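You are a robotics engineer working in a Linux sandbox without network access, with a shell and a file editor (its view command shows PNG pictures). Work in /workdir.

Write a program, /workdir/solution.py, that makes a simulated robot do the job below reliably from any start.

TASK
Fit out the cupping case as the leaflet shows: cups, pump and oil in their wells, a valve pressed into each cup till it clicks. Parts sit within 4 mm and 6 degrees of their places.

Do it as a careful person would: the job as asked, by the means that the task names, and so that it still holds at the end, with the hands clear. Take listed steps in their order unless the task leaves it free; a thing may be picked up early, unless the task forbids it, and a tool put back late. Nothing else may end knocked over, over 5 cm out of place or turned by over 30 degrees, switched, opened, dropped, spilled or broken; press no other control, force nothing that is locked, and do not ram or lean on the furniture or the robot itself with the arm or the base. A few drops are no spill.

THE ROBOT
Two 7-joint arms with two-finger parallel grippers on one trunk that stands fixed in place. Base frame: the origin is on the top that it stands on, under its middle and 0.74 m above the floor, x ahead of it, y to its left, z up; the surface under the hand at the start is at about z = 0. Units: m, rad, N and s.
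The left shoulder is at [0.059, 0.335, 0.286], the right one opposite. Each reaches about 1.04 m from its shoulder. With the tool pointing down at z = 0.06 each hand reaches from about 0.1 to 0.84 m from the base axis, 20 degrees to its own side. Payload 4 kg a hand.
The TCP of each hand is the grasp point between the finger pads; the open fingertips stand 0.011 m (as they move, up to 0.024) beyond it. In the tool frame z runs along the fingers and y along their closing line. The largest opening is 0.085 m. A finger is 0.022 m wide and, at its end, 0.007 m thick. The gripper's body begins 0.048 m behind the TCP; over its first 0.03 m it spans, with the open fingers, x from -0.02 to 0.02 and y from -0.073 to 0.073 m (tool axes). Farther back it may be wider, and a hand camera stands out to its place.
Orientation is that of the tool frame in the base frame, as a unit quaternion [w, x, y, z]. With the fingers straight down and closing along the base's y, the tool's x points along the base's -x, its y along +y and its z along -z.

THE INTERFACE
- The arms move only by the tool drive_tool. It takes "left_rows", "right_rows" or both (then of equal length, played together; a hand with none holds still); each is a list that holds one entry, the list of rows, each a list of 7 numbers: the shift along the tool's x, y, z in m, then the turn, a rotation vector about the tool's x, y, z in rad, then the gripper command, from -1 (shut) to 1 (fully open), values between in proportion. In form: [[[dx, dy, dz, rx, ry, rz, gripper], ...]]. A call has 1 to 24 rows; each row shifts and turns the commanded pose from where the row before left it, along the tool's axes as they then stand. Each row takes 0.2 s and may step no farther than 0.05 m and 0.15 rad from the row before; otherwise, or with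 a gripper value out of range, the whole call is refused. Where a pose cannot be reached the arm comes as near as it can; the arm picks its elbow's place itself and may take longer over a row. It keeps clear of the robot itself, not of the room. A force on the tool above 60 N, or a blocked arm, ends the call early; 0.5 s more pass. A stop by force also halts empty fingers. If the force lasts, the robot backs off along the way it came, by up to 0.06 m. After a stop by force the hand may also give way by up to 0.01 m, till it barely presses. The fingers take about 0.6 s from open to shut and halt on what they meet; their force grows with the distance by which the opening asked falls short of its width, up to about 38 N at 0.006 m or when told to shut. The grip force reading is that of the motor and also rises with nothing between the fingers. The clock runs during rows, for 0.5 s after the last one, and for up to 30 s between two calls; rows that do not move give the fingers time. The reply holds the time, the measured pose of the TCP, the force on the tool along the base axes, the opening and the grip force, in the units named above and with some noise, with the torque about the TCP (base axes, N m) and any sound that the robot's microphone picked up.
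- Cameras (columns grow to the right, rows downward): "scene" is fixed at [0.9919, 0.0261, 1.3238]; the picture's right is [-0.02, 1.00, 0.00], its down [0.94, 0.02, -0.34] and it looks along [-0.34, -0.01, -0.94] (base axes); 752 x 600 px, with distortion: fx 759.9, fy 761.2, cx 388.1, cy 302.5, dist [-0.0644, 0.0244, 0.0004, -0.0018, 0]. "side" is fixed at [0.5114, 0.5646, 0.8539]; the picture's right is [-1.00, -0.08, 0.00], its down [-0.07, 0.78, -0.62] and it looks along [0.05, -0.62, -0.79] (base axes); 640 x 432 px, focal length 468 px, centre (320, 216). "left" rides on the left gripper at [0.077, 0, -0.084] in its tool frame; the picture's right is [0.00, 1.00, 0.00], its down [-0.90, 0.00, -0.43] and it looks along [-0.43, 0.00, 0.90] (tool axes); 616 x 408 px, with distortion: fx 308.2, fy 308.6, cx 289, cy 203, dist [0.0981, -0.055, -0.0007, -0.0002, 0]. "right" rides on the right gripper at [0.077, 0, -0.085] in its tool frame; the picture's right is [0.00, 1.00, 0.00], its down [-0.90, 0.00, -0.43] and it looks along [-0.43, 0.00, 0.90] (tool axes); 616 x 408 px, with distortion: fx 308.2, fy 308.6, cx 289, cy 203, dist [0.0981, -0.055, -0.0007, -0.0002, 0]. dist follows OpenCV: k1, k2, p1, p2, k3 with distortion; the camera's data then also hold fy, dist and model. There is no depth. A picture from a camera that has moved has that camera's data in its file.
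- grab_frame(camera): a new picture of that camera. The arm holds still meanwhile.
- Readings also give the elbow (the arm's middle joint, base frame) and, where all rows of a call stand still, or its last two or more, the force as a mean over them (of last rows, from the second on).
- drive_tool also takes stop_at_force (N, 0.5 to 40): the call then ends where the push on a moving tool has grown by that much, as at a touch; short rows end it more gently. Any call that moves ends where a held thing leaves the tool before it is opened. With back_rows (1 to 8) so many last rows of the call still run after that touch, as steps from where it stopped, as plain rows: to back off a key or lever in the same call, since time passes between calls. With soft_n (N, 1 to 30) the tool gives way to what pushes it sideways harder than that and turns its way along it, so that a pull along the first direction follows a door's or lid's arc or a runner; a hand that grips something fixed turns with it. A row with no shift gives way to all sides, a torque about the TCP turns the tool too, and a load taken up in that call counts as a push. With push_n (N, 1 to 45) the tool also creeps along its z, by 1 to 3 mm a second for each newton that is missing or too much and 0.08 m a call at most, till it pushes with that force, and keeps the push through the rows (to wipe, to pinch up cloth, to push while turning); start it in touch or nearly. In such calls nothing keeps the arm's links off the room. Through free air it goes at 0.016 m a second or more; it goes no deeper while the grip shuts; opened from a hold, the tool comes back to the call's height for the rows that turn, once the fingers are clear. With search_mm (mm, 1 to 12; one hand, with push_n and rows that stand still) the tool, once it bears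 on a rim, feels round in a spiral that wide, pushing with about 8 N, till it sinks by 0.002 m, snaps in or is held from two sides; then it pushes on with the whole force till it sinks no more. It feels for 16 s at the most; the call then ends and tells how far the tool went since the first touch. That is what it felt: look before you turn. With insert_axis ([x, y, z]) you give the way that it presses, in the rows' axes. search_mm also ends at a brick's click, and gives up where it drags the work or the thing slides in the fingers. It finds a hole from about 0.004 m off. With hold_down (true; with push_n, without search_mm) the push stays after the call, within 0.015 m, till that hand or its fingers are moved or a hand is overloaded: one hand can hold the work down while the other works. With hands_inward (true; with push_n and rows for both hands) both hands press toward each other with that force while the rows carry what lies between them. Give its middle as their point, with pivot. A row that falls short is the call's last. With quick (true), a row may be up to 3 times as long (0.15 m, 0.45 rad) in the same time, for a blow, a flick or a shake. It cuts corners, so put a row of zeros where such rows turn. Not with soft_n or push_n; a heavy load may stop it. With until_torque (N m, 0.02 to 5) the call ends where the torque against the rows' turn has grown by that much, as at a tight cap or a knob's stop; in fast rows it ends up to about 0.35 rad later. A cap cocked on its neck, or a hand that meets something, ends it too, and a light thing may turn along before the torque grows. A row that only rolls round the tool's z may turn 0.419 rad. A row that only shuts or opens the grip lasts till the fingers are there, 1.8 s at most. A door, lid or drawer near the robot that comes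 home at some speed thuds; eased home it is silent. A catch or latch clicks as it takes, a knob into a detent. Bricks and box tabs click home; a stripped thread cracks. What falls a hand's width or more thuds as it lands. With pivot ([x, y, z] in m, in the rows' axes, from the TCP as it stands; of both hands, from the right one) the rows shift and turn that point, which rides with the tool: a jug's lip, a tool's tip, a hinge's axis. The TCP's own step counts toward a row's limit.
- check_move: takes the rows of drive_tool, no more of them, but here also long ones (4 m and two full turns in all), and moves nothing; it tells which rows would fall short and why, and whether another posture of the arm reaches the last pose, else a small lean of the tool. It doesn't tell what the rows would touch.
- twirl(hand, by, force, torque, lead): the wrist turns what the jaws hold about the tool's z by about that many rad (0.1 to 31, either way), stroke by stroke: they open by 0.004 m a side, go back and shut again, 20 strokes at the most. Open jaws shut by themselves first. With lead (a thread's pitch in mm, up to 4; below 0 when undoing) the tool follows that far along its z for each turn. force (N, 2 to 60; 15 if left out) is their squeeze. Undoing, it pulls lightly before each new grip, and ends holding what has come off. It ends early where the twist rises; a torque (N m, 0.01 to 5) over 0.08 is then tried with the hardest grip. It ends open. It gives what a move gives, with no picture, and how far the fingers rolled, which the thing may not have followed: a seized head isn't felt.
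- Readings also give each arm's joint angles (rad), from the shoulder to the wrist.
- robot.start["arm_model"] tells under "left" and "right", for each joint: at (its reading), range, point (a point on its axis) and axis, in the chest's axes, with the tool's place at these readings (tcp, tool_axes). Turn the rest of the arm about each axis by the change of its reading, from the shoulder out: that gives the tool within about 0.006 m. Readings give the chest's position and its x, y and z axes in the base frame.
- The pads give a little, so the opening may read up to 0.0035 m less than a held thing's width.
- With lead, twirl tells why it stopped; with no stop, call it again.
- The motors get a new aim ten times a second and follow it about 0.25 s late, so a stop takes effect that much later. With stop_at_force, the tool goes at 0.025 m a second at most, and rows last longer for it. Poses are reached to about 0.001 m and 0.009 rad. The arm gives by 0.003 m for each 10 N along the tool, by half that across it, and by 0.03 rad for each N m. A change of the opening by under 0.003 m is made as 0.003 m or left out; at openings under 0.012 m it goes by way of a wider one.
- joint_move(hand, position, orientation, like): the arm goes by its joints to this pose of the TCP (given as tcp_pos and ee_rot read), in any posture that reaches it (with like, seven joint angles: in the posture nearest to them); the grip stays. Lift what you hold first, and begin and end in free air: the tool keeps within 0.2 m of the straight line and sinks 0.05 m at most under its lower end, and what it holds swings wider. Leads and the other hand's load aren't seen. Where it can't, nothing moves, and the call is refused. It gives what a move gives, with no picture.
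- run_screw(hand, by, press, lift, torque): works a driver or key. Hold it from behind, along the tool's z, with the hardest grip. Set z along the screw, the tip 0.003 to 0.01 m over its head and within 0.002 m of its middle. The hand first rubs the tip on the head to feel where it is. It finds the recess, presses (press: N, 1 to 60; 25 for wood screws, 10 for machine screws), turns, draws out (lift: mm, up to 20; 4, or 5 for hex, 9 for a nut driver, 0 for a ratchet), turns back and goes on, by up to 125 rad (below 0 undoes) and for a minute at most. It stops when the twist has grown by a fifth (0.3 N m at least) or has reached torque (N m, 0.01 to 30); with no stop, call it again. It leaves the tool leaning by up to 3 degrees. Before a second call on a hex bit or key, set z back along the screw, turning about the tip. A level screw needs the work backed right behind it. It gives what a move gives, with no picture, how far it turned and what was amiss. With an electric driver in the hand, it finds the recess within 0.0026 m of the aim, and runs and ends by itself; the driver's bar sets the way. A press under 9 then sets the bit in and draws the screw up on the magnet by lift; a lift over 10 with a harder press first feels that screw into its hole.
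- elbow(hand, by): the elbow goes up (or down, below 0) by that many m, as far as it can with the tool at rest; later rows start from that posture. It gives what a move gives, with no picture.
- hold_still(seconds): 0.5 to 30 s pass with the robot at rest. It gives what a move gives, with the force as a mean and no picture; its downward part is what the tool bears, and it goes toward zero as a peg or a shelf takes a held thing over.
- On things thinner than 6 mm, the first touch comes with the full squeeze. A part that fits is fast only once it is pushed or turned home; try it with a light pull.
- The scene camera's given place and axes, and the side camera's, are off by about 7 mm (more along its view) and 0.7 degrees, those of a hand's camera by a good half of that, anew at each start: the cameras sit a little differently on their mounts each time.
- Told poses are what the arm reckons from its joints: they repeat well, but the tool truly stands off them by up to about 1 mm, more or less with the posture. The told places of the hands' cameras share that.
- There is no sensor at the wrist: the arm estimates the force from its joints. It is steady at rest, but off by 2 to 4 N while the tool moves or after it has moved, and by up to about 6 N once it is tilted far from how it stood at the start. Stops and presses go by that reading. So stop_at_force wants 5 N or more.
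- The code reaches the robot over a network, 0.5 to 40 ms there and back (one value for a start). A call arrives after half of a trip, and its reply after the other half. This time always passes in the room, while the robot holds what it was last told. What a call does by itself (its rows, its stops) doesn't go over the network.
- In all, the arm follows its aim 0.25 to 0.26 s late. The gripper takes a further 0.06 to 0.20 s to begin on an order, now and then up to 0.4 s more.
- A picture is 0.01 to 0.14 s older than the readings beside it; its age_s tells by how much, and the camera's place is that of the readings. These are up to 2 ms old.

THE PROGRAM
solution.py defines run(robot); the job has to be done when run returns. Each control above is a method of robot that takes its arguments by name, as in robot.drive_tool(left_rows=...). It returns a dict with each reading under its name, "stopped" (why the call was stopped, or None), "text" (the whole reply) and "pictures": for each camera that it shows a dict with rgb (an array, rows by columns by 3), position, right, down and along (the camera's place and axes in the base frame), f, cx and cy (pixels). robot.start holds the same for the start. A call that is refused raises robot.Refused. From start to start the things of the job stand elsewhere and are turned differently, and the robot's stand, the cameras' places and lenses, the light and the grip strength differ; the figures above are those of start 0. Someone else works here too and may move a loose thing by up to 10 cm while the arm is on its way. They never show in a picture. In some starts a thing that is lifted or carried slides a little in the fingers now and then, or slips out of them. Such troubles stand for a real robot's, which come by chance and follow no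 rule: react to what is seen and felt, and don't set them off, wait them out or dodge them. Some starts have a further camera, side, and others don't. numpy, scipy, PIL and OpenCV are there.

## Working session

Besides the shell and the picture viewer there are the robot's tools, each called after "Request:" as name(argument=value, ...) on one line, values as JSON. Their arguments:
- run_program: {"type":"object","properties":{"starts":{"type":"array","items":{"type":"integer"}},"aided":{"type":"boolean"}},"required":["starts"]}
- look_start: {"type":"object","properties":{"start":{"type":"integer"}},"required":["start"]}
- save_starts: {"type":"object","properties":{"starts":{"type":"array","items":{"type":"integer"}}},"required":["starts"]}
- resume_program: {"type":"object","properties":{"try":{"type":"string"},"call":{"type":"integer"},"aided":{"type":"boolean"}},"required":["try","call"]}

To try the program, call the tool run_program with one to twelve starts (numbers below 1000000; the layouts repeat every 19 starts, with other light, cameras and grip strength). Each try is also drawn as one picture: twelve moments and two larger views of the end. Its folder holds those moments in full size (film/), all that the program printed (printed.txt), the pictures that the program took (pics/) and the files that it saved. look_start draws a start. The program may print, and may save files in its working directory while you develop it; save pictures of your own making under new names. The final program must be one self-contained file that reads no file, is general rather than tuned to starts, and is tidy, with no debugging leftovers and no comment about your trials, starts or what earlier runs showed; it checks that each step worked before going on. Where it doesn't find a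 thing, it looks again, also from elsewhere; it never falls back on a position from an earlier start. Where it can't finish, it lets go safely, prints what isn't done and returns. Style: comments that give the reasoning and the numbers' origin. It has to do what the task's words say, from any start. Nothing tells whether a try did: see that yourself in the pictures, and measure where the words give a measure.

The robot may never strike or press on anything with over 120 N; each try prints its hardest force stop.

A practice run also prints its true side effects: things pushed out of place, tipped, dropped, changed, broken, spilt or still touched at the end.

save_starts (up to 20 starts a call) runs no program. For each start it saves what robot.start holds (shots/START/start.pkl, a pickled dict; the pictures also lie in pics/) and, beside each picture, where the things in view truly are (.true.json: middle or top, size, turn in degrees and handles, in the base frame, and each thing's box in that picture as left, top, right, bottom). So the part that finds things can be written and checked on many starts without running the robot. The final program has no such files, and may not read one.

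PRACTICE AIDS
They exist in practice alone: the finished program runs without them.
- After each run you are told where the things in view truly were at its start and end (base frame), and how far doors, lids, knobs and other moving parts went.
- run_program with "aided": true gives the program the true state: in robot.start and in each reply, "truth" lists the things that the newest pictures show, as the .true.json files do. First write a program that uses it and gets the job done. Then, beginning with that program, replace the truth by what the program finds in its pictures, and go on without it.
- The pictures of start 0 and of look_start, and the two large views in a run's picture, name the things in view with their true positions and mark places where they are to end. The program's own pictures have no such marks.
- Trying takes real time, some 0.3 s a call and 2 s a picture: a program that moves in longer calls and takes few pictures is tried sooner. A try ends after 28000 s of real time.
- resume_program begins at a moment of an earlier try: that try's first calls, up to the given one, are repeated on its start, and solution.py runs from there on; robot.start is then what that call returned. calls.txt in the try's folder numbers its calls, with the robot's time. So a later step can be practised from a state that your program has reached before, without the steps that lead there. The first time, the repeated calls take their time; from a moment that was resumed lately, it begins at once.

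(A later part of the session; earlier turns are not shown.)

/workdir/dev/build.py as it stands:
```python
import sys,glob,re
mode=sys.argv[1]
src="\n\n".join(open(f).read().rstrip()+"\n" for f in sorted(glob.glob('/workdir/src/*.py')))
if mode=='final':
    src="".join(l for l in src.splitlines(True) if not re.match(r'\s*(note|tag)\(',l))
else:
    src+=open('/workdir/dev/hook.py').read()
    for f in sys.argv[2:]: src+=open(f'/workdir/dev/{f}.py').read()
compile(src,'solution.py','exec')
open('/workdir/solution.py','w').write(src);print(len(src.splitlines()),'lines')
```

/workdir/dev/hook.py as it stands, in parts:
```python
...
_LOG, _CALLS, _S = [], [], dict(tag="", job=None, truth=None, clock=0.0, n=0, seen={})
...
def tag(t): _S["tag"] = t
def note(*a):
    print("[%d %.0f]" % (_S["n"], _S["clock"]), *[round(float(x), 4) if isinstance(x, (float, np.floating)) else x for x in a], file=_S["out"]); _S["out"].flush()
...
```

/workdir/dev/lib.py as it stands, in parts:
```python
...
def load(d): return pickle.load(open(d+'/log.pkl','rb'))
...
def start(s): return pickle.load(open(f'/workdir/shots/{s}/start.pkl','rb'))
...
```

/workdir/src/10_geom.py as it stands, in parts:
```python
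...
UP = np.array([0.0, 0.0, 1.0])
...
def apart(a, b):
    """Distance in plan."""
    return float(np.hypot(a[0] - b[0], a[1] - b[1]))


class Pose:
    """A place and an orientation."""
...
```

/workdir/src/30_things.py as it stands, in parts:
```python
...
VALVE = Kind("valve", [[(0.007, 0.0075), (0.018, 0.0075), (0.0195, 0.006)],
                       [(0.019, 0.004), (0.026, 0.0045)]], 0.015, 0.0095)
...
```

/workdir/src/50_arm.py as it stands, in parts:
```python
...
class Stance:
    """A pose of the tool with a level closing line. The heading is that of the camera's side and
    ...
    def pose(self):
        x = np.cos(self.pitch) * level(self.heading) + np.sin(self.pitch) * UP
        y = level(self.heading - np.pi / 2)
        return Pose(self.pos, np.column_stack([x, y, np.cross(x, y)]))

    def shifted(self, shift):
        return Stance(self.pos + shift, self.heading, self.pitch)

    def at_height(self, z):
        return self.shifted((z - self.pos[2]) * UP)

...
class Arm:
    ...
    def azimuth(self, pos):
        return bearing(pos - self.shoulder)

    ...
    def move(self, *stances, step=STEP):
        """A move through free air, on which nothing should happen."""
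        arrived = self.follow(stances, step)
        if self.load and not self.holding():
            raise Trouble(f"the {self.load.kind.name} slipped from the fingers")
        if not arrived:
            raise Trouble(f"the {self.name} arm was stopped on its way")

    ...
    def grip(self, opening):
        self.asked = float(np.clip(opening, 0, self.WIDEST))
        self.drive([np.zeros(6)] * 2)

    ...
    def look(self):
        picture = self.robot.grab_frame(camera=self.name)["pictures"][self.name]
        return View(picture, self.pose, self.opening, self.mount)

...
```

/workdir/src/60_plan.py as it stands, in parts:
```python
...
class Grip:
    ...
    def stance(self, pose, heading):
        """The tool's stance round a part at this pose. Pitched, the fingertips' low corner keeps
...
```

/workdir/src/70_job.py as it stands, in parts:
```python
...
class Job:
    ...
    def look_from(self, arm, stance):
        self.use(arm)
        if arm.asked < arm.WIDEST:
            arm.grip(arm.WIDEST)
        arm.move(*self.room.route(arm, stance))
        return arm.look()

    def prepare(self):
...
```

```bash
cd /workdir
cat > dev/xp.py <<'E'
RES = ('009_start0', 176, 6)
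def _pos(arm):
    arm.stance = Stance(arm.pose.pos, arm.stance.heading, arm.stance.pitch); arm.command = Pose(arm.pose.pos, arm.command.rot)
def _jrun(self):
    self.prepare(); arm = self.busy; rng = np.random.default_rng(0)
    base = arm.stance.at_height(0.15); arm.move(base)
    for step in (0.002, 0.003, 0.005, 0.008):
        E = []
        for k in range(5):
            t = base.shifted(np.r_[rng.uniform(-.01, .01, 2), 0]); arm.move(t.shifted(np.r_[rng.uniform(-.0015, .0015, 2), 0])); e = []
            for j in (1, 2, 3):
                _pos(arm); g = t.shifted(-j * step * UP); arm.move(g); e.append((arm.pose.pos - g.pos) * 1e3)
            E.append(np.concatenate(e))
        note('step', step, '\n', np.array(E).round(1))
    # knob grip
    part = min([p for p in self.room.loose if p.kind is VALVE], key=lambda p: apart(p.pose.pos, self.room.case.pos))
    st = Stance(part.pose.pos, arm.azimuth(part.pose.pos)).at_height(0.125); self.look_from(arm, st); arm.grip(0.02)
    for z in (0.0235, 0.0215, 0.020):
        arm.move(st.at_height(0.06)); _pos(arm); arm.move(st.at_height(0.005 + z + 0.0242)); arm.grip(0.0); note('tips', arm.pose.pos[2] - .0292, arm.opening, arm.grip_force, arm.force)
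        tag('knob'); arm.look(); arm.grip(0.02)
    arm.move(st.at_height(0.06)); arm.move(st.at_height(0.005 + 0.0225 + 0.0242)); arm.grip(0.0)
    for k in range(10):
        arm.move(arm.stance.shifted(-0.003 * UP)); t = min([t for t in _S['truth'] if 'cup valve' in t['name']], key=lambda t: apart(t['centre'], arm.pose.pos))
        note('push', arm.pose.pos[2] - .0292, arm.opening, arm.force, t['centre'], t['tilt'])
    arm.move(st.at_height(0.07)); arm.look()
Job.run = _jrun
E
python3 dev/build.py dev aided resume xp
```

```text
1114 lines
```

Request:
resume_program(try="009_start0", call=176, aided=true)

```text
start 0: the program ran to its end; ended at 300 s after 114 calls; force stops 0; side effects: cs valve is still touched; picture: runs/011_start0/film.png
truly, at the start (base frame, m): cupping case middle [0.476, -0.026, 0.011], turned -31.0 degrees; large vacuum cup middle [0.519, -0.366, 0.029], turned -137.0 degrees; large vacuum cup middle [0.791, -0.216, 0.033], turned 125.0 degrees; medium vacuum cup middle [0.661, -0.308, 0.033], turned 125.0 degrees; medium vacuum cup middle [0.68, -0.196, 0.033], turned 125.0 degrees; small vacuum cup middle [0.726, -0.262, 0.033], turned 125.0 degrees; small vacuum cup middle [0.745, -0.15, 0.033], turned 125.0 degrees; hand pump middle [0.208, 0.15, 0.017], turned -135.0 degrees; glide oil bottle middle [0.245, 0.119, 0.042], turned 17.0 degrees; cup valve middle [0.375, 0.198, 0.018], turned 135.0 degrees; cup valve middle [0.343, 0.166, 0.018], turned 135.0 degrees; cup valve middle [0.339, 0.233, 0.018], turned 135.0 degrees; cup valve middle [0.308, 0.202, 0.018], turned 135.0 degrees; cup valve middle [0.304, 0.269, 0.018], turned 135.0 degrees; cup valve middle [0.272, 0.237, 0.018], turned 135.0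 degrees; leaflet middle [0.241, -0.203, 0.133], turned 135.0 degrees
truly, at the end (base frame, m): cupping case middle [0.476, -0.026, 0.011], turned -31.0 degrees; large vacuum cup middle [0.429, 0.08, 0.038], turned -84.0 degrees; large vacuum cup middle [0.392, 0.016, 0.038], turned 140.0 degrees; medium vacuum cup middle [0.458, -0.024, 0.038], turned 161.0 degrees; medium vacuum cup middle [0.496, 0.04, 0.038], turned 130.0 degrees; small vacuum cup middle [0.52, -0.061, 0.038], turned 126.0 degrees; small vacuum cup middle [0.559, 0.002, 0.038], turned 121.0 degrees; hand pump middle [0.208, 0.15, 0.017], turned -135.0 degrees; glide oil bottle middle [0.244, 0.119, 0.042], turned 16.0 degrees; cup valve middle [0.375, 0.198, 0.018], turned 135.0 degrees; cup valve middle [0.344, 0.166, 0.041], turned 136.0 degrees; cup valve middle [0.339, 0.233, 0.018], turned 135.0 degrees; cup valve middle [0.308, 0.201, 0.018], turned 135.0 degrees; cup valve middle [0.304, 0.268, 0.018], turned 135.0 degrees; cup valve middle [0.272, 0.237, 0.018], turned 135.0 degrees; valve tray middle [0.269, 0.162, 0.007], turned 135.0 degrees
```

```bash
cd /workdir; cat $(ls -d runs/* | tail -1)/out.txt | cut -c1-220
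```

```text
[197 230] step 0.002 
 [[-0.3 -0.3  0.2  0.6 -0.2 -0.7 -0.7  0.   0.4]
 [ 0.5 -0.4 -0.2  0.3 -0.5  0.6 -0.8  0.5 -0.3]
 [ 0.2 -0.1 -0.8 -0.2 -0.1  0.2 -0.2 -0.1 -0.1]
 [-0.3  0.2 -0.2 -0.4  0.3 -0.1  0.4 -1.1  0.5]
 [ 0.   0.3 -0.5  0.1  0.1  0.6  0.7  0.3 -1. ]]
[217 244] step 0.003 
 [[-0.2  0.1  0.3 -0.1  0.5 -0.2  0.1 -0.5  0.4]
 [ 0.5  0.2 -1.  -0.5 -0.1  0.2  0.4 -0.1  0.2]
 [ 0.5 -0.1 -0.4 -0.4 -0.1  0.2  0.7 -0.1 -0.2]
 [-0.1 -0.6  0.1 -0.2  0.3  0.   0.8  0.2 -0.2]
 [ 0.6  0.1 -0.5 -0.3 -0.2 -0.2 -0.2 -0.3  0.2]]
[237 258] step 0.005 
 [[ 0.4 -0.6 -0.3  0.7 -0.3  0.1 -0.5  0.8 -0.3]
 [ 0.2  0.7 -0.2  0.2 -0.6  0.2 -0.5  0.2 -0.5]
 [ 0.1  0.1  0.1  0.   0.3  0.4  0.3 -0.4 -0.7]
 [ 0.6 -0.3  0.3 -0.4  0.7 -0.4 -0.2 -0.6  0.4]
 [ 0.3 -0.1  0.   0.3 -0.1 -0.7 -0.  -0.1  0.1]]
[257 273] step 0.008 
 [[ 0.3  0.5  0.5 -0.5 -0.4 -0.6  0.7  0.  -0.1]
 [-0.3 -0.  -0.1 -0.2  0.3 -0.8  0.2  0.6  0.8]
 [-0.  -0.2 -0.3 -0.   0.2 -0.3 -0.1  0.2 -0.2]
 [-0.7  0.  -0.4  0.8  0.4  0.3 -0.2 -0.8 -0.4]
 [ 0.8  1.5 -1.1 -0.6 -0.7  0.2 -0.2 -0.1 -0.4]]
[263 281] tips 0.0248 0.0 27.6 [-0.7  0.6  4. ]
[268 284] tips 0.0214 0.0085 37.8 [ 0.6 -0.5  2.6]
[273 288] tips 0.0199 0.0085 38.2 [0.1 0.7 3.3]
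[279 293] push 0.0219 0.0085 [-0.3 -1.1  6.6] [0.344, 0.166, 0.018] 2
[280 293] push 0.0214 0.0085 [-1.2 -1.6 11. ] [0.344, 0.166, 0.018] 1
[281 294] push 0.0214 0.0085 [-2.2 -3.9 16.3] [0.344, 0.167, 0.018] 1
[282 295] push 0.0208 0.0085 [-2.9 -5.  20.6] [0.344, 0.167, 0.018] 1
[283 296] push 0.0195 0.0085 [-2.8 -6.7 22.8] [0.344, 0.167, 0.018] 1
[284 296] push 0.0183 0.0085 [-3.7 -7.3 24.3] [0.344, 0.167, 0.018] 0
[285 297] push 0.0181 0.0085 [-4.7 -8.2 29. ] [0.344, 0.167, 0.018] 0
[286 298] push 0.0179 0.0085 [ -5.7 -10.   34.1] [0.344, 0.167, 0.018] 0
[287 298] push 0.0178 0.0085 [ -5.  -10.9  37.2] [0.344, 0.167, 0.018] 0
[288 299] push 0.0179 0.0085 [ -6.  -12.9  42.4] [0.344, 0.167, 0.018] 0
[290 300] END real 70 s, cpu 1 s
```

```bash
cd /workdir
cat > /tmp/b.py <<'E'
import pickle,sys,numpy as np
np.set_printoptions(suppress=True,precision=2,linewidth=200,sign=' ')
C=pickle.load(open('runs/011_start0/calls.pkl','rb'))
C=[c for c in C if 178<=c['n']<=257]
P=np.array([c['r']['right_tcp_pos'] for c in C])*1e3
res=[]
for th in np.arange(0,180,.5):
    u=P[:,0]*np.cos(np.radians(th))+P[:,1]*np.sin(np.radians(th))
    for per in np.arange(.5,2,.01): res.append((abs(np.exp(2j*np.pi*u/per).mean()),th,per))
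print(np.array(sorted(res)[::-1][:6]));print(max((abs(np.exp(2j*np.pi*P[:,2]/per).mean()),per) for per in np.arange(.5,2,.005)))
# true command = cumulative rows
from scipy.spatial.transform import Rotation as Rot
q=C[0]['r']['right_ee_rot'];R=Rot.from_quat([*q[1:],q[0]]).as_matrix()
cmd=np.cumsum([R@np.array(c['k']['right_rows'][0])[:,:3].sum(0) for c in C],0)*1e3
E=P-cmd;E-=E.mean(0);print(E.std(0),np.abs(E).max(0));print(E[:24].T)
d=np.diff(cmd,axis=0,prepend=cmd[:1]);print([np.corrcoef(np.sign(d[:,i]),E[:,i])[0,1].round(2) for i in range(3)])
E
python3 /tmp/b.py
```

```text
[[   0.32  100.5     0.61]
 [   0.32  100.      0.61]
 [   0.32  136.5     0.79]
 [   0.31  101.5     1.11]
 [   0.31   57.      0.89]
 [   0.31  118.5     1.62]]
(np.float64(0.27057538729314246), np.float64(0.5800000000000001))
[ 0.31  0.32  0.31] [ 0.98  1.    0.8 ]
[[ 0.32 -0.03  0.53 -0.21 -0.25  0.28  0.61 -0.16  0.2   0.42  0.25  0.07  0.52  0.17 -0.28  0.06 -0.34 -0.31 -0.17  0.56  0.15 -0.02 -0.09  0.04]
 [ 0.6   0.31  0.12  0.13  0.57  0.22 -0.23  0.31  0.25  0.15  0.05 -0.05  0.05  0.28  0.61 -0.46 -0.29 -0.02  0.05  0.33 -0.48 -0.36  0.16 -0.32]
 [ 0.18  0.38 -0.32  0.08  0.19 -0.01  0.59  0.29  0.3  -0.5  -0.3  -0.4   0.16 -0.04 -0.14  0.36  0.47 -0.03  0.57 -0.43 -0.2   0.1  -0.1   0.3 ]]
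[np.float64(-0.19), np.float64(-0.1), np.float64(0.39)]
```

```bash
cd /workdir; ls; ls src dev runs; cat src/00_head.py src/10_geom.py src/20_view.py
```

```text
dev
pics
runs
shots
solution.py
src
start0
tab.py
v
dev:
aided.py
build.py
cam0.py
casefit.py
hook.py
lg.py
lib.py
mont.py
mot.py
mot2.py
press.py
resume.py
t1.py
xp.py

runs:
003_start3
004_start0
005_start2
006_start0
006_start2
006_start9
007_start2
008_start2
009_start0
010_start0
011_start0

src:
00_head.py
10_geom.py
20_view.py
30_things.py
40_find.py
50_arm.py
60_plan.py
70_job.py
"""Fit out the cupping case."""
import itertools

import cv2
import numpy as np
from scipy.optimize import least_squares
from scipy.spatial.transform import Rotation

# ----------------------------------------------------------------------------------------------
# Geometry
# ----------------------------------------------------------------------------------------------

UP = np.array([0.0, 0.0, 1.0])


def unit(vectors):
    return vectors / (np.linalg.norm(vectors, axis=-1, keepdims=True) + 1e-12)


def wrap(angle):
    return (angle + np.pi) % (2 * np.pi) - np.pi


def turn(rotvec):
    return cv2.Rodrigues(np.asarray(rotvec, float))[0]


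def level(heading):
    """The level unit vector at this angle from the base's x."""
    return np.array([np.cos(heading), np.sin(heading), 0.0])


def bearing(vector):
    return np.arctan2(vector[1], vector[0])


def apart(a, b):
    """Distance in plan."""
    return float(np.hypot(a[0] - b[0], a[1] - b[1]))


class Pose:
    """A place and an orientation."""

    def __init__(self, pos, rot=np.eye(3)):
        self.pos, self.rot = np.array(pos, float), rot

    @staticmethod
    def flat(x, y, yaw):
        return Pose((x, y, 0.0), turn(yaw * UP))

    @staticmethod
    def along(pos, axis):
        """A pose for a turned part, whose roll about its axis doesn't matter."""
        side = unit(np.cross((0.0, 1.0, 0.0) if abs(axis[2]) > 0.7 else UP, axis))
        return Pose(pos, np.column_stack([side, np.cross(axis, side), axis]))

    @property
    def axis(self):
        return self.rot[:, 2]

    def apply(self, points):
        return np.asarray(points) @ self.rot.T + self.pos

    def local(self, points):
        return (np.asarray(points) - self.pos) @ self.rot

    def inverse(self):
        return Pose(-self.pos @ self.rot, self.rot.T)

    def __matmul__(self, other):
        return Pose(self.apply(other.pos), self.rot @ other.rot)


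def finger_tip(opening):
    """How far the fingertips stand beyond the TCP. They swing on 57 mm links, which gives the
    stated 11 mm when open and 24 mm when shut."""
    return -0.0329 + np.sqrt(0.0572 ** 2 - (min(opening, 0.085) / 2 - 0.0058) ** 2)
# ----------------------------------------------------------------------------------------------
# Pictures and contour fitting
# ----------------------------------------------------------------------------------------------

def finger_blocks(opening):
    """Corner points (tool frame) of convex blocks that cover both fingers and their linkage."""
    gap, tip = opening / 2, finger_tip(opening)
    pad = [(0.011, gap, tip), (0.011, gap + 0.007, tip),
           (0.011, gap, tip - 0.038), (0.011, gap + 0.007, tip - 0.038)]
    link = [(0.011, gap + 0.006, tip - 0.004), (0.014, gap + 0.016, tip - 0.016),
            (0.014, gap + 0.004, tip - 0.040), (0.020, gap + 0.034, tip - 0.042),
            (0.020, min(gap + 0.004, 0.02), -0.055), (0.020, 0.075, -0.055)]
    return [np.array([(sx * x, sy * y, z) for x, y, z in block for sx in (-1, 1)])
            for block in (pad, link) for sy in (-1, 1)]


class View:
    """One picture with its camera. A hand's view also knows where that hand stood."""

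    def __init__(self, picture, tool=None, opening=None, mount=np.zeros(6)):
        self.rgb = np.asarray(picture["rgb"], np.float32)
        # In logarithms a colour step is the same in shade and light and under any colour cast;
        # the offset keeps the grain of the darkest pixels down.
        self.log = np.log(self.rgb + 12.0)
        self.focal = np.array([picture["f"], picture.get("fy", picture["f"])])
        self.centre = np.array([picture["cx"], picture["cy"]])
        self.dist = np.array(picture.get("dist", np.zeros(5)), float)
        axes = np.column_stack([picture["right"], picture["down"], picture["along"]])
        self.told = np.array(picture["position"], float), Rotation.from_matrix(axes).as_matrix()
        self.tool, self.opening = tool, opening
        self.remount(mount)
        self.find_free()

    def remount(self, mount):
        """Correct the told camera by a shift and a turn, both in the tool's axes."""
        axes = np.eye(3) if self.tool is None else self.tool.rot
        self.pos = self.told[0] + axes @ mount[:3]
        self.rot = turn(axes @ mount[3:]) @ self.told[1]

    def find_free(self):
        """Mark the pixels that the hand's own fingers leave free."""
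        self.free = np.ones(self.rgb.shape[:2], np.uint8)
        if self.tool is not None:
            for block in finger_blocks(self.opening):
                self.free[self.cover(self.tool.apply(block))] = 0
            self.free = cv2.erode(self.free, np.ones((5, 5), np.uint8))

    def flat(self, points):
        """Undistorted picture coordinates, in which straight lines stay straight."""
        local = (points - self.pos) @ self.rot
        return local[..., :2] / np.maximum(local[..., 2:], 1e-3)

    def project(self, points):
        xy = self.flat(points)
        x, y = xy[..., 0], xy[..., 1]
        k1, k2, p1, p2, k3 = self.dist
        r2 = np.minimum(x * x + y * y, 1.8)  # past the corners the polynomial would fold back
        gain = 1 + r2 * (k1 + r2 * (k2 + r2 * k3))
        bent = np.stack([x * gain + 2 * p1 * x * y + p2 * (r2 + 2 * x * x),
                         y * gain + 2 * p2 * x * y + p1 * (r2 + 2 * y * y)], -1)
        return np.clip(bent * self.focal + self.centre, -5000, 5000)

    def on_plane(self, pixels, z):
        """Where the rays through these pixels meet the level plane at height z."""
        matrix = np.array([[self.focal[0], 0, self.centre[0]], [0, self.focal[1], self.centre[1]], [0, 0, 1]])
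        xy = cv2.undistortPoints(np.asarray(pixels, float).reshape(-1, 1, 2), matrix, self.dist)[:, 0]
        rays = np.c_[xy, np.ones(len(xy))] @ self.rot.T
        return self.pos + rays * ((z - self.pos[2]) / np.minimum(rays[:, 2], -1e-3))[:, None]

    def cover(self, points):
        """Mask of the pixels inside the outline of the convex body with these corners."""
        hull = points[cv2.convexHull(self.flat(points).astype(np.float32), returnPoints=False)[:, 0]]
        share = np.linspace(0, 1, 12, endpoint=False)[None, :, None]
        border = hull[:, None] * (1 - share) + np.roll(hull, -1, 0)[:, None] * share
        mask = np.zeros(self.rgb.shape[:2], np.uint8)
        cv2.fillPoly(mask, [np.round(self.project(border.reshape(-1, 3))).astype(np.int32)], 1)
        return mask > 0

    def sample(self, image, pixels, how=cv2.INTER_LINEAR):
        """Values of an image at a 2-D array of pixel places; zero outside the picture."""
        pixels = pixels.astype(np.float32)
        return cv2.remap(image, pixels[..., 0], pixels[..., 1], how)

    def sees(self, points):
        """Which of these points fall on free pixels."""
        return self.sample(self.free, self.project(points)[None], cv2.INTER_NEAREST)[0] > 0


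def skin(shape, count=48):
    """Points on each convex piece of a turned shape, in its own frame (z along its axis)."""
    angle = np.linspace(0, 2 * np.pi, count, endpoint=False)
    return [np.vstack([np.c_[r * np.cos(angle), r * np.sin(angle), np.full(count, z)] for z, r in piece])
            for piece in shape]


def outline(view, shape, pose, spacing=2.0):
    """Points of a turned shape that lie on its outline in a view, and the outline's directions
    there, both in the shape's frame and ordered so that the inside lies on the same hand."""
    pieces = skin(shape)
    flats = [(view.flat(pose.apply(points)) * view.focal).astype(np.float32) for points in pieces]
    hulls = [cv2.convexHull(flat, returnPoints=False)[:, 0] for flat in flats]
    found, directions = [], []
    for k, (points, flat, hull) in enumerate(zip(pieces, flats, hulls)):
        ring = np.r_[hull, hull[0]]
        arc = np.r_[0, np.cumsum(np.linalg.norm(np.diff(flat[ring], axis=0), axis=1) + 1e-6)]
        at = np.linspace(0, arc[-1], int(np.clip(arc[-1] / spacing, 12, 240)), endpoint=False)
        edge = np.searchsorted(arc, at, "right") - 1
        share = ((at - arc[edge]) / (arc[edge + 1] - arc[edge]))[:, None]
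        a, b = ring[edge], ring[edge + 1]
        pixel = flat[a] * (1 - share) + flat[b] * share
        keep = np.ones(len(at), bool)
        for j, other in enumerate(hulls):
            if j != k:  # drop what another piece covers, or nearly
                keep &= [cv2.pointPolygonTest(flats[j][other], (float(u), float(v)), True) < -1 for u, v in pixel]
        found.append((points[a] * (1 - share) + points[b] * share)[keep])
        directions.append(unit(points[b] - points[a])[keep])
    return np.vstack(found), np.vstack(directions)


class Contour:
    """How edge-like a picture is across the expected edges of a model.

    `strength(step)` rates the colour step from outside to inside, an array of log-colours with
    one row for each model point and one column for each offset along its outward normal.
    """
    PITCH = 0.5  # pixels between offsets

    def __init__(self, view, points, directions, pose, reach, strength):
        self.view = view
        world = pose.apply(points)
        pixels = view.project(world)
        along = unit(view.project(world + 1e-4 * directions @ pose.rot.T) - pixels)
        normals = np.c_[along[:, 1], -along[:, 0]]
        count = int(np.ceil(reach / self.PITCH)) + 2
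        offsets = np.arange(-count - 2, count + 3) * self.PITCH
        lines = pixels[:, None] + offsets[None, :, None] * normals[:, None]
        colour = sum(view.sample(view.log, lines + k * along[:, None]) for k in (-1, 0, 1)) / 3
        free = view.sample(view.free, lines, cv2.INTER_NEAREST) > 0
        for k in (-2, 2):
            free &= view.sample(view.free, lines + k * along[:, None], cv2.INTER_NEAREST) > 0
        self.open = free[:, :-4] & free[:, 4:]
        self.edge = np.where(self.open, strength(colour[:, :-4] - colour[:, 4:]), 0.0)
        self.points, self.pixels, self.normals, self.middle = points, pixels, normals, count

    def offsets(self, pose):
        """How far each model point moves along its normal (pixels) if the model is at pose."""
        return ((self.view.project(pose.apply(self.points)) - self.pixels) * self.normals).sum(1)

    def rate(self, offsets):
        """Sum of edge ratings, and the number of points in sight, for rows of offsets."""
        column = np.clip(offsets / self.PITCH + self.middle, 0, self.edge.shape[1] - 1).astype(np.float32)
        row = np.broadcast_to(np.arange(len(self.points), dtype=np.float32), column.shape).copy()
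        # The rating saturates, so that many faint edges outweigh a few strong ones.
        rating = (self.edge / (np.abs(self.edge) + 1)).astype(np.float32)
        return (cv2.remap(rating, column, row, cv2.INTER_LINEAR).sum(1),
                cv2.remap(self.open.astype(np.float32), column, row, cv2.INTER_LINEAR).sum(1))

    def peaks(self, within):
        """The strongest edge near each model point: its offset, and whether it is a clear one."""
        span = int(within / self.PITCH)
        near = self.edge[:, self.middle - span - 1:self.middle + span + 2]
        best = near[:, 1:-1].argmax(1) + 1
        a, b, c = (near[np.arange(len(best)), best + k] for k in (-1, 0, 1))
        shift = np.clip(0.5 * (a - c) / np.minimum(a - 2 * b + c, -1e-6), -1, 1)
        whole = self.open[:, self.middle - span - 1:self.middle + span + 2].all(1)
        return (best - span - 1 + shift) * self.PITCH, whole & (b >= np.maximum(a, c)) & (b > 0.6)
```

```bash
cd /workdir; cat src/30_things.py src/40_find.py
```

```text
# ----------------------------------------------------------------------------------------------
# The things of the job. All sizes are in metres and were measured on the things themselves.
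# ----------------------------------------------------------------------------------------------

class Kind:
    """A sort of part. Each is a turned shape: convex pieces, given as (height, radius) points."""

    def __init__(self, name, shape, squeeze, tips):
        self.name, self.shape = name, shape
        corners = np.array(sorted((point for piece in shape for point in piece), key=lambda point: point[0]))
        self.top, self.radius = corners.max(0)
        heights = np.linspace(corners[0, 0], self.top, 40)
        self.profile = heights, np.interp(heights, *corners.T)
        self.squeeze = squeeze  # by how much less than its width the fingers are told to open
        self.tips = tips        # height of the fingertips over its foot (the pump's: its axis)


def cup_shape(radius):
    dome = [(0.036 + 0.013 * np.sin(a), 0.0085 + (radius - 0.0085) * np.cos(a))
            for a in np.linspace(0, np.pi / 2, 6)]
    return [[(0.0, radius)] + dome, [(0.049, 0.0085), (0.058, 0.0085)]]


# A squeeze of 3 mm is about 19 N, enough for a plastic cup. Wells are 11.4 mm deep, so fingertips
# 17 mm over a part's foot stay clear of the foam. A valve gets the full grip, because it slips
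# once the push exceeds the squeeze; its head begins 7 mm up its stem. The pump's slot is as deep
# as the pump's radius, so the fingertips reach only just past the barrel's widest line.
LARGE = Kind("large cup", cup_shape(0.026), 0.003, 0.017)
MEDIUM = Kind("medium cup", cup_shape(0.0215), 0.003, 0.017)
SMALL = Kind("small cup", cup_shape(0.017), 0.003, 0.017)
VALVE = Kind("valve", [[(0.007, 0.0075), (0.018, 0.0075), (0.0195, 0.006)],
                       [(0.019, 0.004), (0.026, 0.0045)]], 0.015, 0.0095)
OIL = Kind("oil", [[(0.0, 0.015), (0.05, 0.015), (0.057, 0.009)],
                   [(0.059, 0.0095), (0.075, 0.0095)]], 0.004, 0.022)
PUMP = Kind("pump", [[(-0.075, 0.010), (-0.055, 0.010)], [(-0.055, 0.013), (0.05, 0.013)],
                     [(0.06, 0.013), (0.075, 0.013)]], 0.005, -0.004)
CUPS = (LARGE, MEDIUM, SMALL)

TRAY_TOP = 0.004
RACK_TOP = 0.005    # where a valve's foot stands in its rack

# The case in its own frame: x runs from the large wells toward the lettering.
CASE_HALF = np.array([0.145, 0.110])
CASE_TOP, FOAM_TOP, WELL_FLOOR = 0.022, 0.0204, 0.009
PLAY = 0.0012       # between a part and the wall of its well
CUP_WELLS = [(kind, x, y) for kind, x in zip(CUPS, (-0.094, -0.016, 0.056)) for y in (0.0665, -0.0075)]
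OIL_WELL = (OIL, 0.112, 0.0295)
SLOT, SLOT_HALF = np.array([-0.025, -0.0736]), np.array([0.0765, 0.0142])
STEM = 0.007        # a valve is home when its stem is this far down the cup's neck

# The leaflet is a board that leans back at 60 degrees on a stand; x points out of its face.
LEAFLET_HALF, LEAFLET_TOP, LEAFLET_RUN = np.array([0.0965, 0.21]), 0.265, 0.153


class Part:
    """A part and where it is: the pose of its foot (the pump's: of its middle, z to the knob)."""

    def __init__(self, kind, pose):
        self.kind, self.pose = kind, pose

    def gaps(self, points):
        """Distances of points from the part; below zero inside it."""
        local = self.pose.local(points)
        z, r = local[:, 2], np.hypot(local[:, 0], local[:, 1])
        heights, radii = self.kind.profile
        beside = np.maximum(r[:, None] - radii, 0)
        inside = r < np.interp(z, heights, radii, left=0, right=0)
        return np.where(inside, -0.001, np.sqrt(((z[:, None] - heights) ** 2 + beside ** 2).min(1)))


def corner_gap(*excess):
    """Distance from a block, from how far a point lies beyond each of its faces."""
    excess = np.array(excess)
    return np.linalg.norm(np.maximum(excess, 0), axis=0) + np.minimum(excess.max(0), 0)


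def case_gaps(case, points):
    local = case.local(points)
    return corner_gap(*(np.abs(local[:, :2]) - CASE_HALF).T, local[:, 2] - CASE_TOP)


def leaflet_gaps(leaflet, points):
    """Distances from the wedge that the leaflet and its stand fill."""
    x, y, z = leaflet.local(points).T
    face = unit(np.array([LEAFLET_TOP, LEAFLET_RUN]))
    section = np.maximum.reduce([(x - LEAFLET_HALF[0]) * face[0] + z * face[1],
                                 -x - LEAFLET_HALF[0], z - LEAFLET_TOP])
    return corner_gap(section, np.abs(y) - LEAFLET_HALF[1])


# The places in the leaflet's order, in the case's frame: cups from large to small, the valves,
# the oil, and last the pump with its nozzle toward the large cups.
SEATS = ([Part(kind, Pose((x, y, WELL_FLOOR))) for kind, x, y in CUP_WELLS]
         + [Part(VALVE, Pose((x, y, WELL_FLOOR + kind.top - STEM))) for kind, x, y in CUP_WELLS]
         + [Part(OIL, Pose((*OIL_WELL[1:], WELL_FLOOR))),
            Part(PUMP, Pose.along((*SLOT, WELL_FLOOR + PUMP.radius), level(0.0)))])
# ----------------------------------------------------------------------------------------------
# Finding the case and the leaflet anywhere on the table
# ----------------------------------------------------------------------------------------------

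# Weights on the logarithms of red, green and blue.
LIGHT = np.array([1, 1, 1], np.float32) / 3
BLUE = np.array([-1, 0, 1], np.float32)
CYAN = np.array([-1, 0.5, 0.5], np.float32)
YELLOW = np.array([0.5, 0.5, -1], np.float32)
GREEN = np.array([-0.5, 1, -0.5], np.float32)


def grid(*axes):
    return np.stack(np.meshgrid(*axes, indexing="ij"), -1).reshape(-1, len(axes))


def blurred(view, colour, size):
    """One colour measure of a view, smoothed over about that size at the table's distance."""
    return cv2.GaussianBlur(view.log @ colour, (0, 0), size * view.focal[0] / view.pos[2])


def likeness(view, image, points, pattern, places):
    """For each place (x, y, yaw) of a pattern of points, its correlation with the picture.
    What is out of sight counts against the place only mildly."""
    result = []
    for some in np.array_split(places, len(places) // 2000 + 1):
        cos, sin = np.cos(some[:, 2:]), np.sin(some[:, 2:])
        x, y, z = points.T
        pixels = view.project(np.stack([some[:, :1] + cos * x - sin * y, some[:, 1:2] + sin * x + cos * y,
                                        np.broadcast_to(z, (len(some), len(z)))], -1))
        seen = view.sample(view.free, pixels, cv2.INTER_NEAREST) > 0
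        count = seen.sum(1, keepdims=True) + 1e-6
        a, b = ((values - (values * seen).sum(1, keepdims=True) / count) * seen
                for values in (view.sample(image, pixels), pattern))
        floor = 0.03 ** 2 * count[:, 0]  # so that the grain of a plain surface doesn't correlate
        result.append((a * b).sum(1) / np.sqrt(((a * a).sum(1) + floor) * (b * b).sum(1) + 1e-9)
                      * np.sqrt(seen.mean(1)))
    return np.concatenate(result)


def climb(rate, places, step):
    """From each of these places go uphill in ever smaller steps; give the best and its rating."""
    around = grid(*[(-1, 0, 1)] * 3) * step
    for scale in (1, 1, 0.5, 0.5, 0.25, 0.25, 0.12, 0.12, 0.06):
        options = places[:, None] + scale * around
        ratings = rate(options.reshape(-1, 3)).reshape(len(places), -1)
        places = options[np.arange(len(places)), ratings.argmax(1)]
    best = ratings.max(1).argmax()
    return Pose.flat(*places[best]), ratings[best].max()


def table_places(view, step, yaws):
    """Places within the arms' reach that a view shows."""
    xy = grid(np.arange(0.0, 0.9, step), np.arange(-0.7, 0.7, step))
    xy = xy[view.sees(np.c_[xy, np.zeros(len(xy))]) | view.sees(np.c_[xy, np.full(len(xy), 0.1)])]
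    return np.c_[np.repeat(xy, len(yaws), 0), np.tile(yaws, len(xy))]


def well_depths(xy):
    """How far points of the case's top lie inside the nearest well or the slot."""
    wells = [kind.radius + PLAY - np.hypot(*(xy - (x, y)).T) for kind, x, y in CUP_WELLS + [OIL_WELL]]
    return np.max(wells + [(SLOT_HALF - np.abs(xy - SLOT)).min(1)], 0)


def find_case(view):
    """The case's pose to about a centimetre, and how sure that is (0 to 1). The case is a bluish
    rectangle on the wood; its bluer wells tell which way round it lies."""
    edge = grid(np.linspace(-0.165, 0.165, 10), np.linspace(-0.13, 0.13, 8))
    edge_pattern = (np.abs(edge) < CASE_HALF).all(1).astype(float)
    top = grid(np.linspace(-0.132, 0.132, 29), np.linspace(-0.098, 0.098, 22))
    top_pattern = np.clip(well_depths(top) / 0.006, -1, 1)
    edge, top = np.c_[edge, np.full(len(edge), 0.011)], np.c_[top, np.full(len(top), 0.015)]
    coarse, fine = blurred(view, BLUE, 0.008), blurred(view, BLUE, 0.003)
    places = table_places(view, 0.02, np.arange(0, np.pi, np.pi / 15))
    places = places[np.argsort(-likeness(view, coarse, edge, edge_pattern, places))[:25]]
    return climb(lambda options: 0.3 * likeness(view, coarse, edge, edge_pattern, options)
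                 + 0.7 * likeness(view, fine, top, top_pattern, options),
                 np.vstack([places, places + (0, 0, np.pi)]), (0.01, 0.01, 0.09))


def find_leaflet(view):
    """The leaflet's pose and how sure that is. It shows three rows of three drawings on white;
    the first and the last two are the darkest."""
    across, up = grid(np.linspace(-0.2, 0.2, 19), np.linspace(0.04, 0.86, 12)).T
    drawings = zip(grid((0.72, 0.42, 0.155), (-0.133, 0.0, 0.133)), (2.2, 1, 1, 1, 1, 1, 1, 2.2, 2.2))
    pattern = -sum(shade * np.exp(-((across - y) / 0.046) ** 4 - ((up - z) / 0.095) ** 4) for (z, y), shade in drawings)
    points = np.c_[LEAFLET_HALF[0] - LEAFLET_RUN * up, across, LEAFLET_TOP * up]
    image = blurred(view, LIGHT, 0.006)
    places = table_places(view, 0.025, np.arange(0, 2 * np.pi, np.pi / 15))
    places = places[np.argsort(-likeness(view, image, points[::2], pattern[::2], places))[:30]]
    return climb(lambda options: likeness(view, image, points, pattern, options), places, (0.012, 0.012, 0.1))
```

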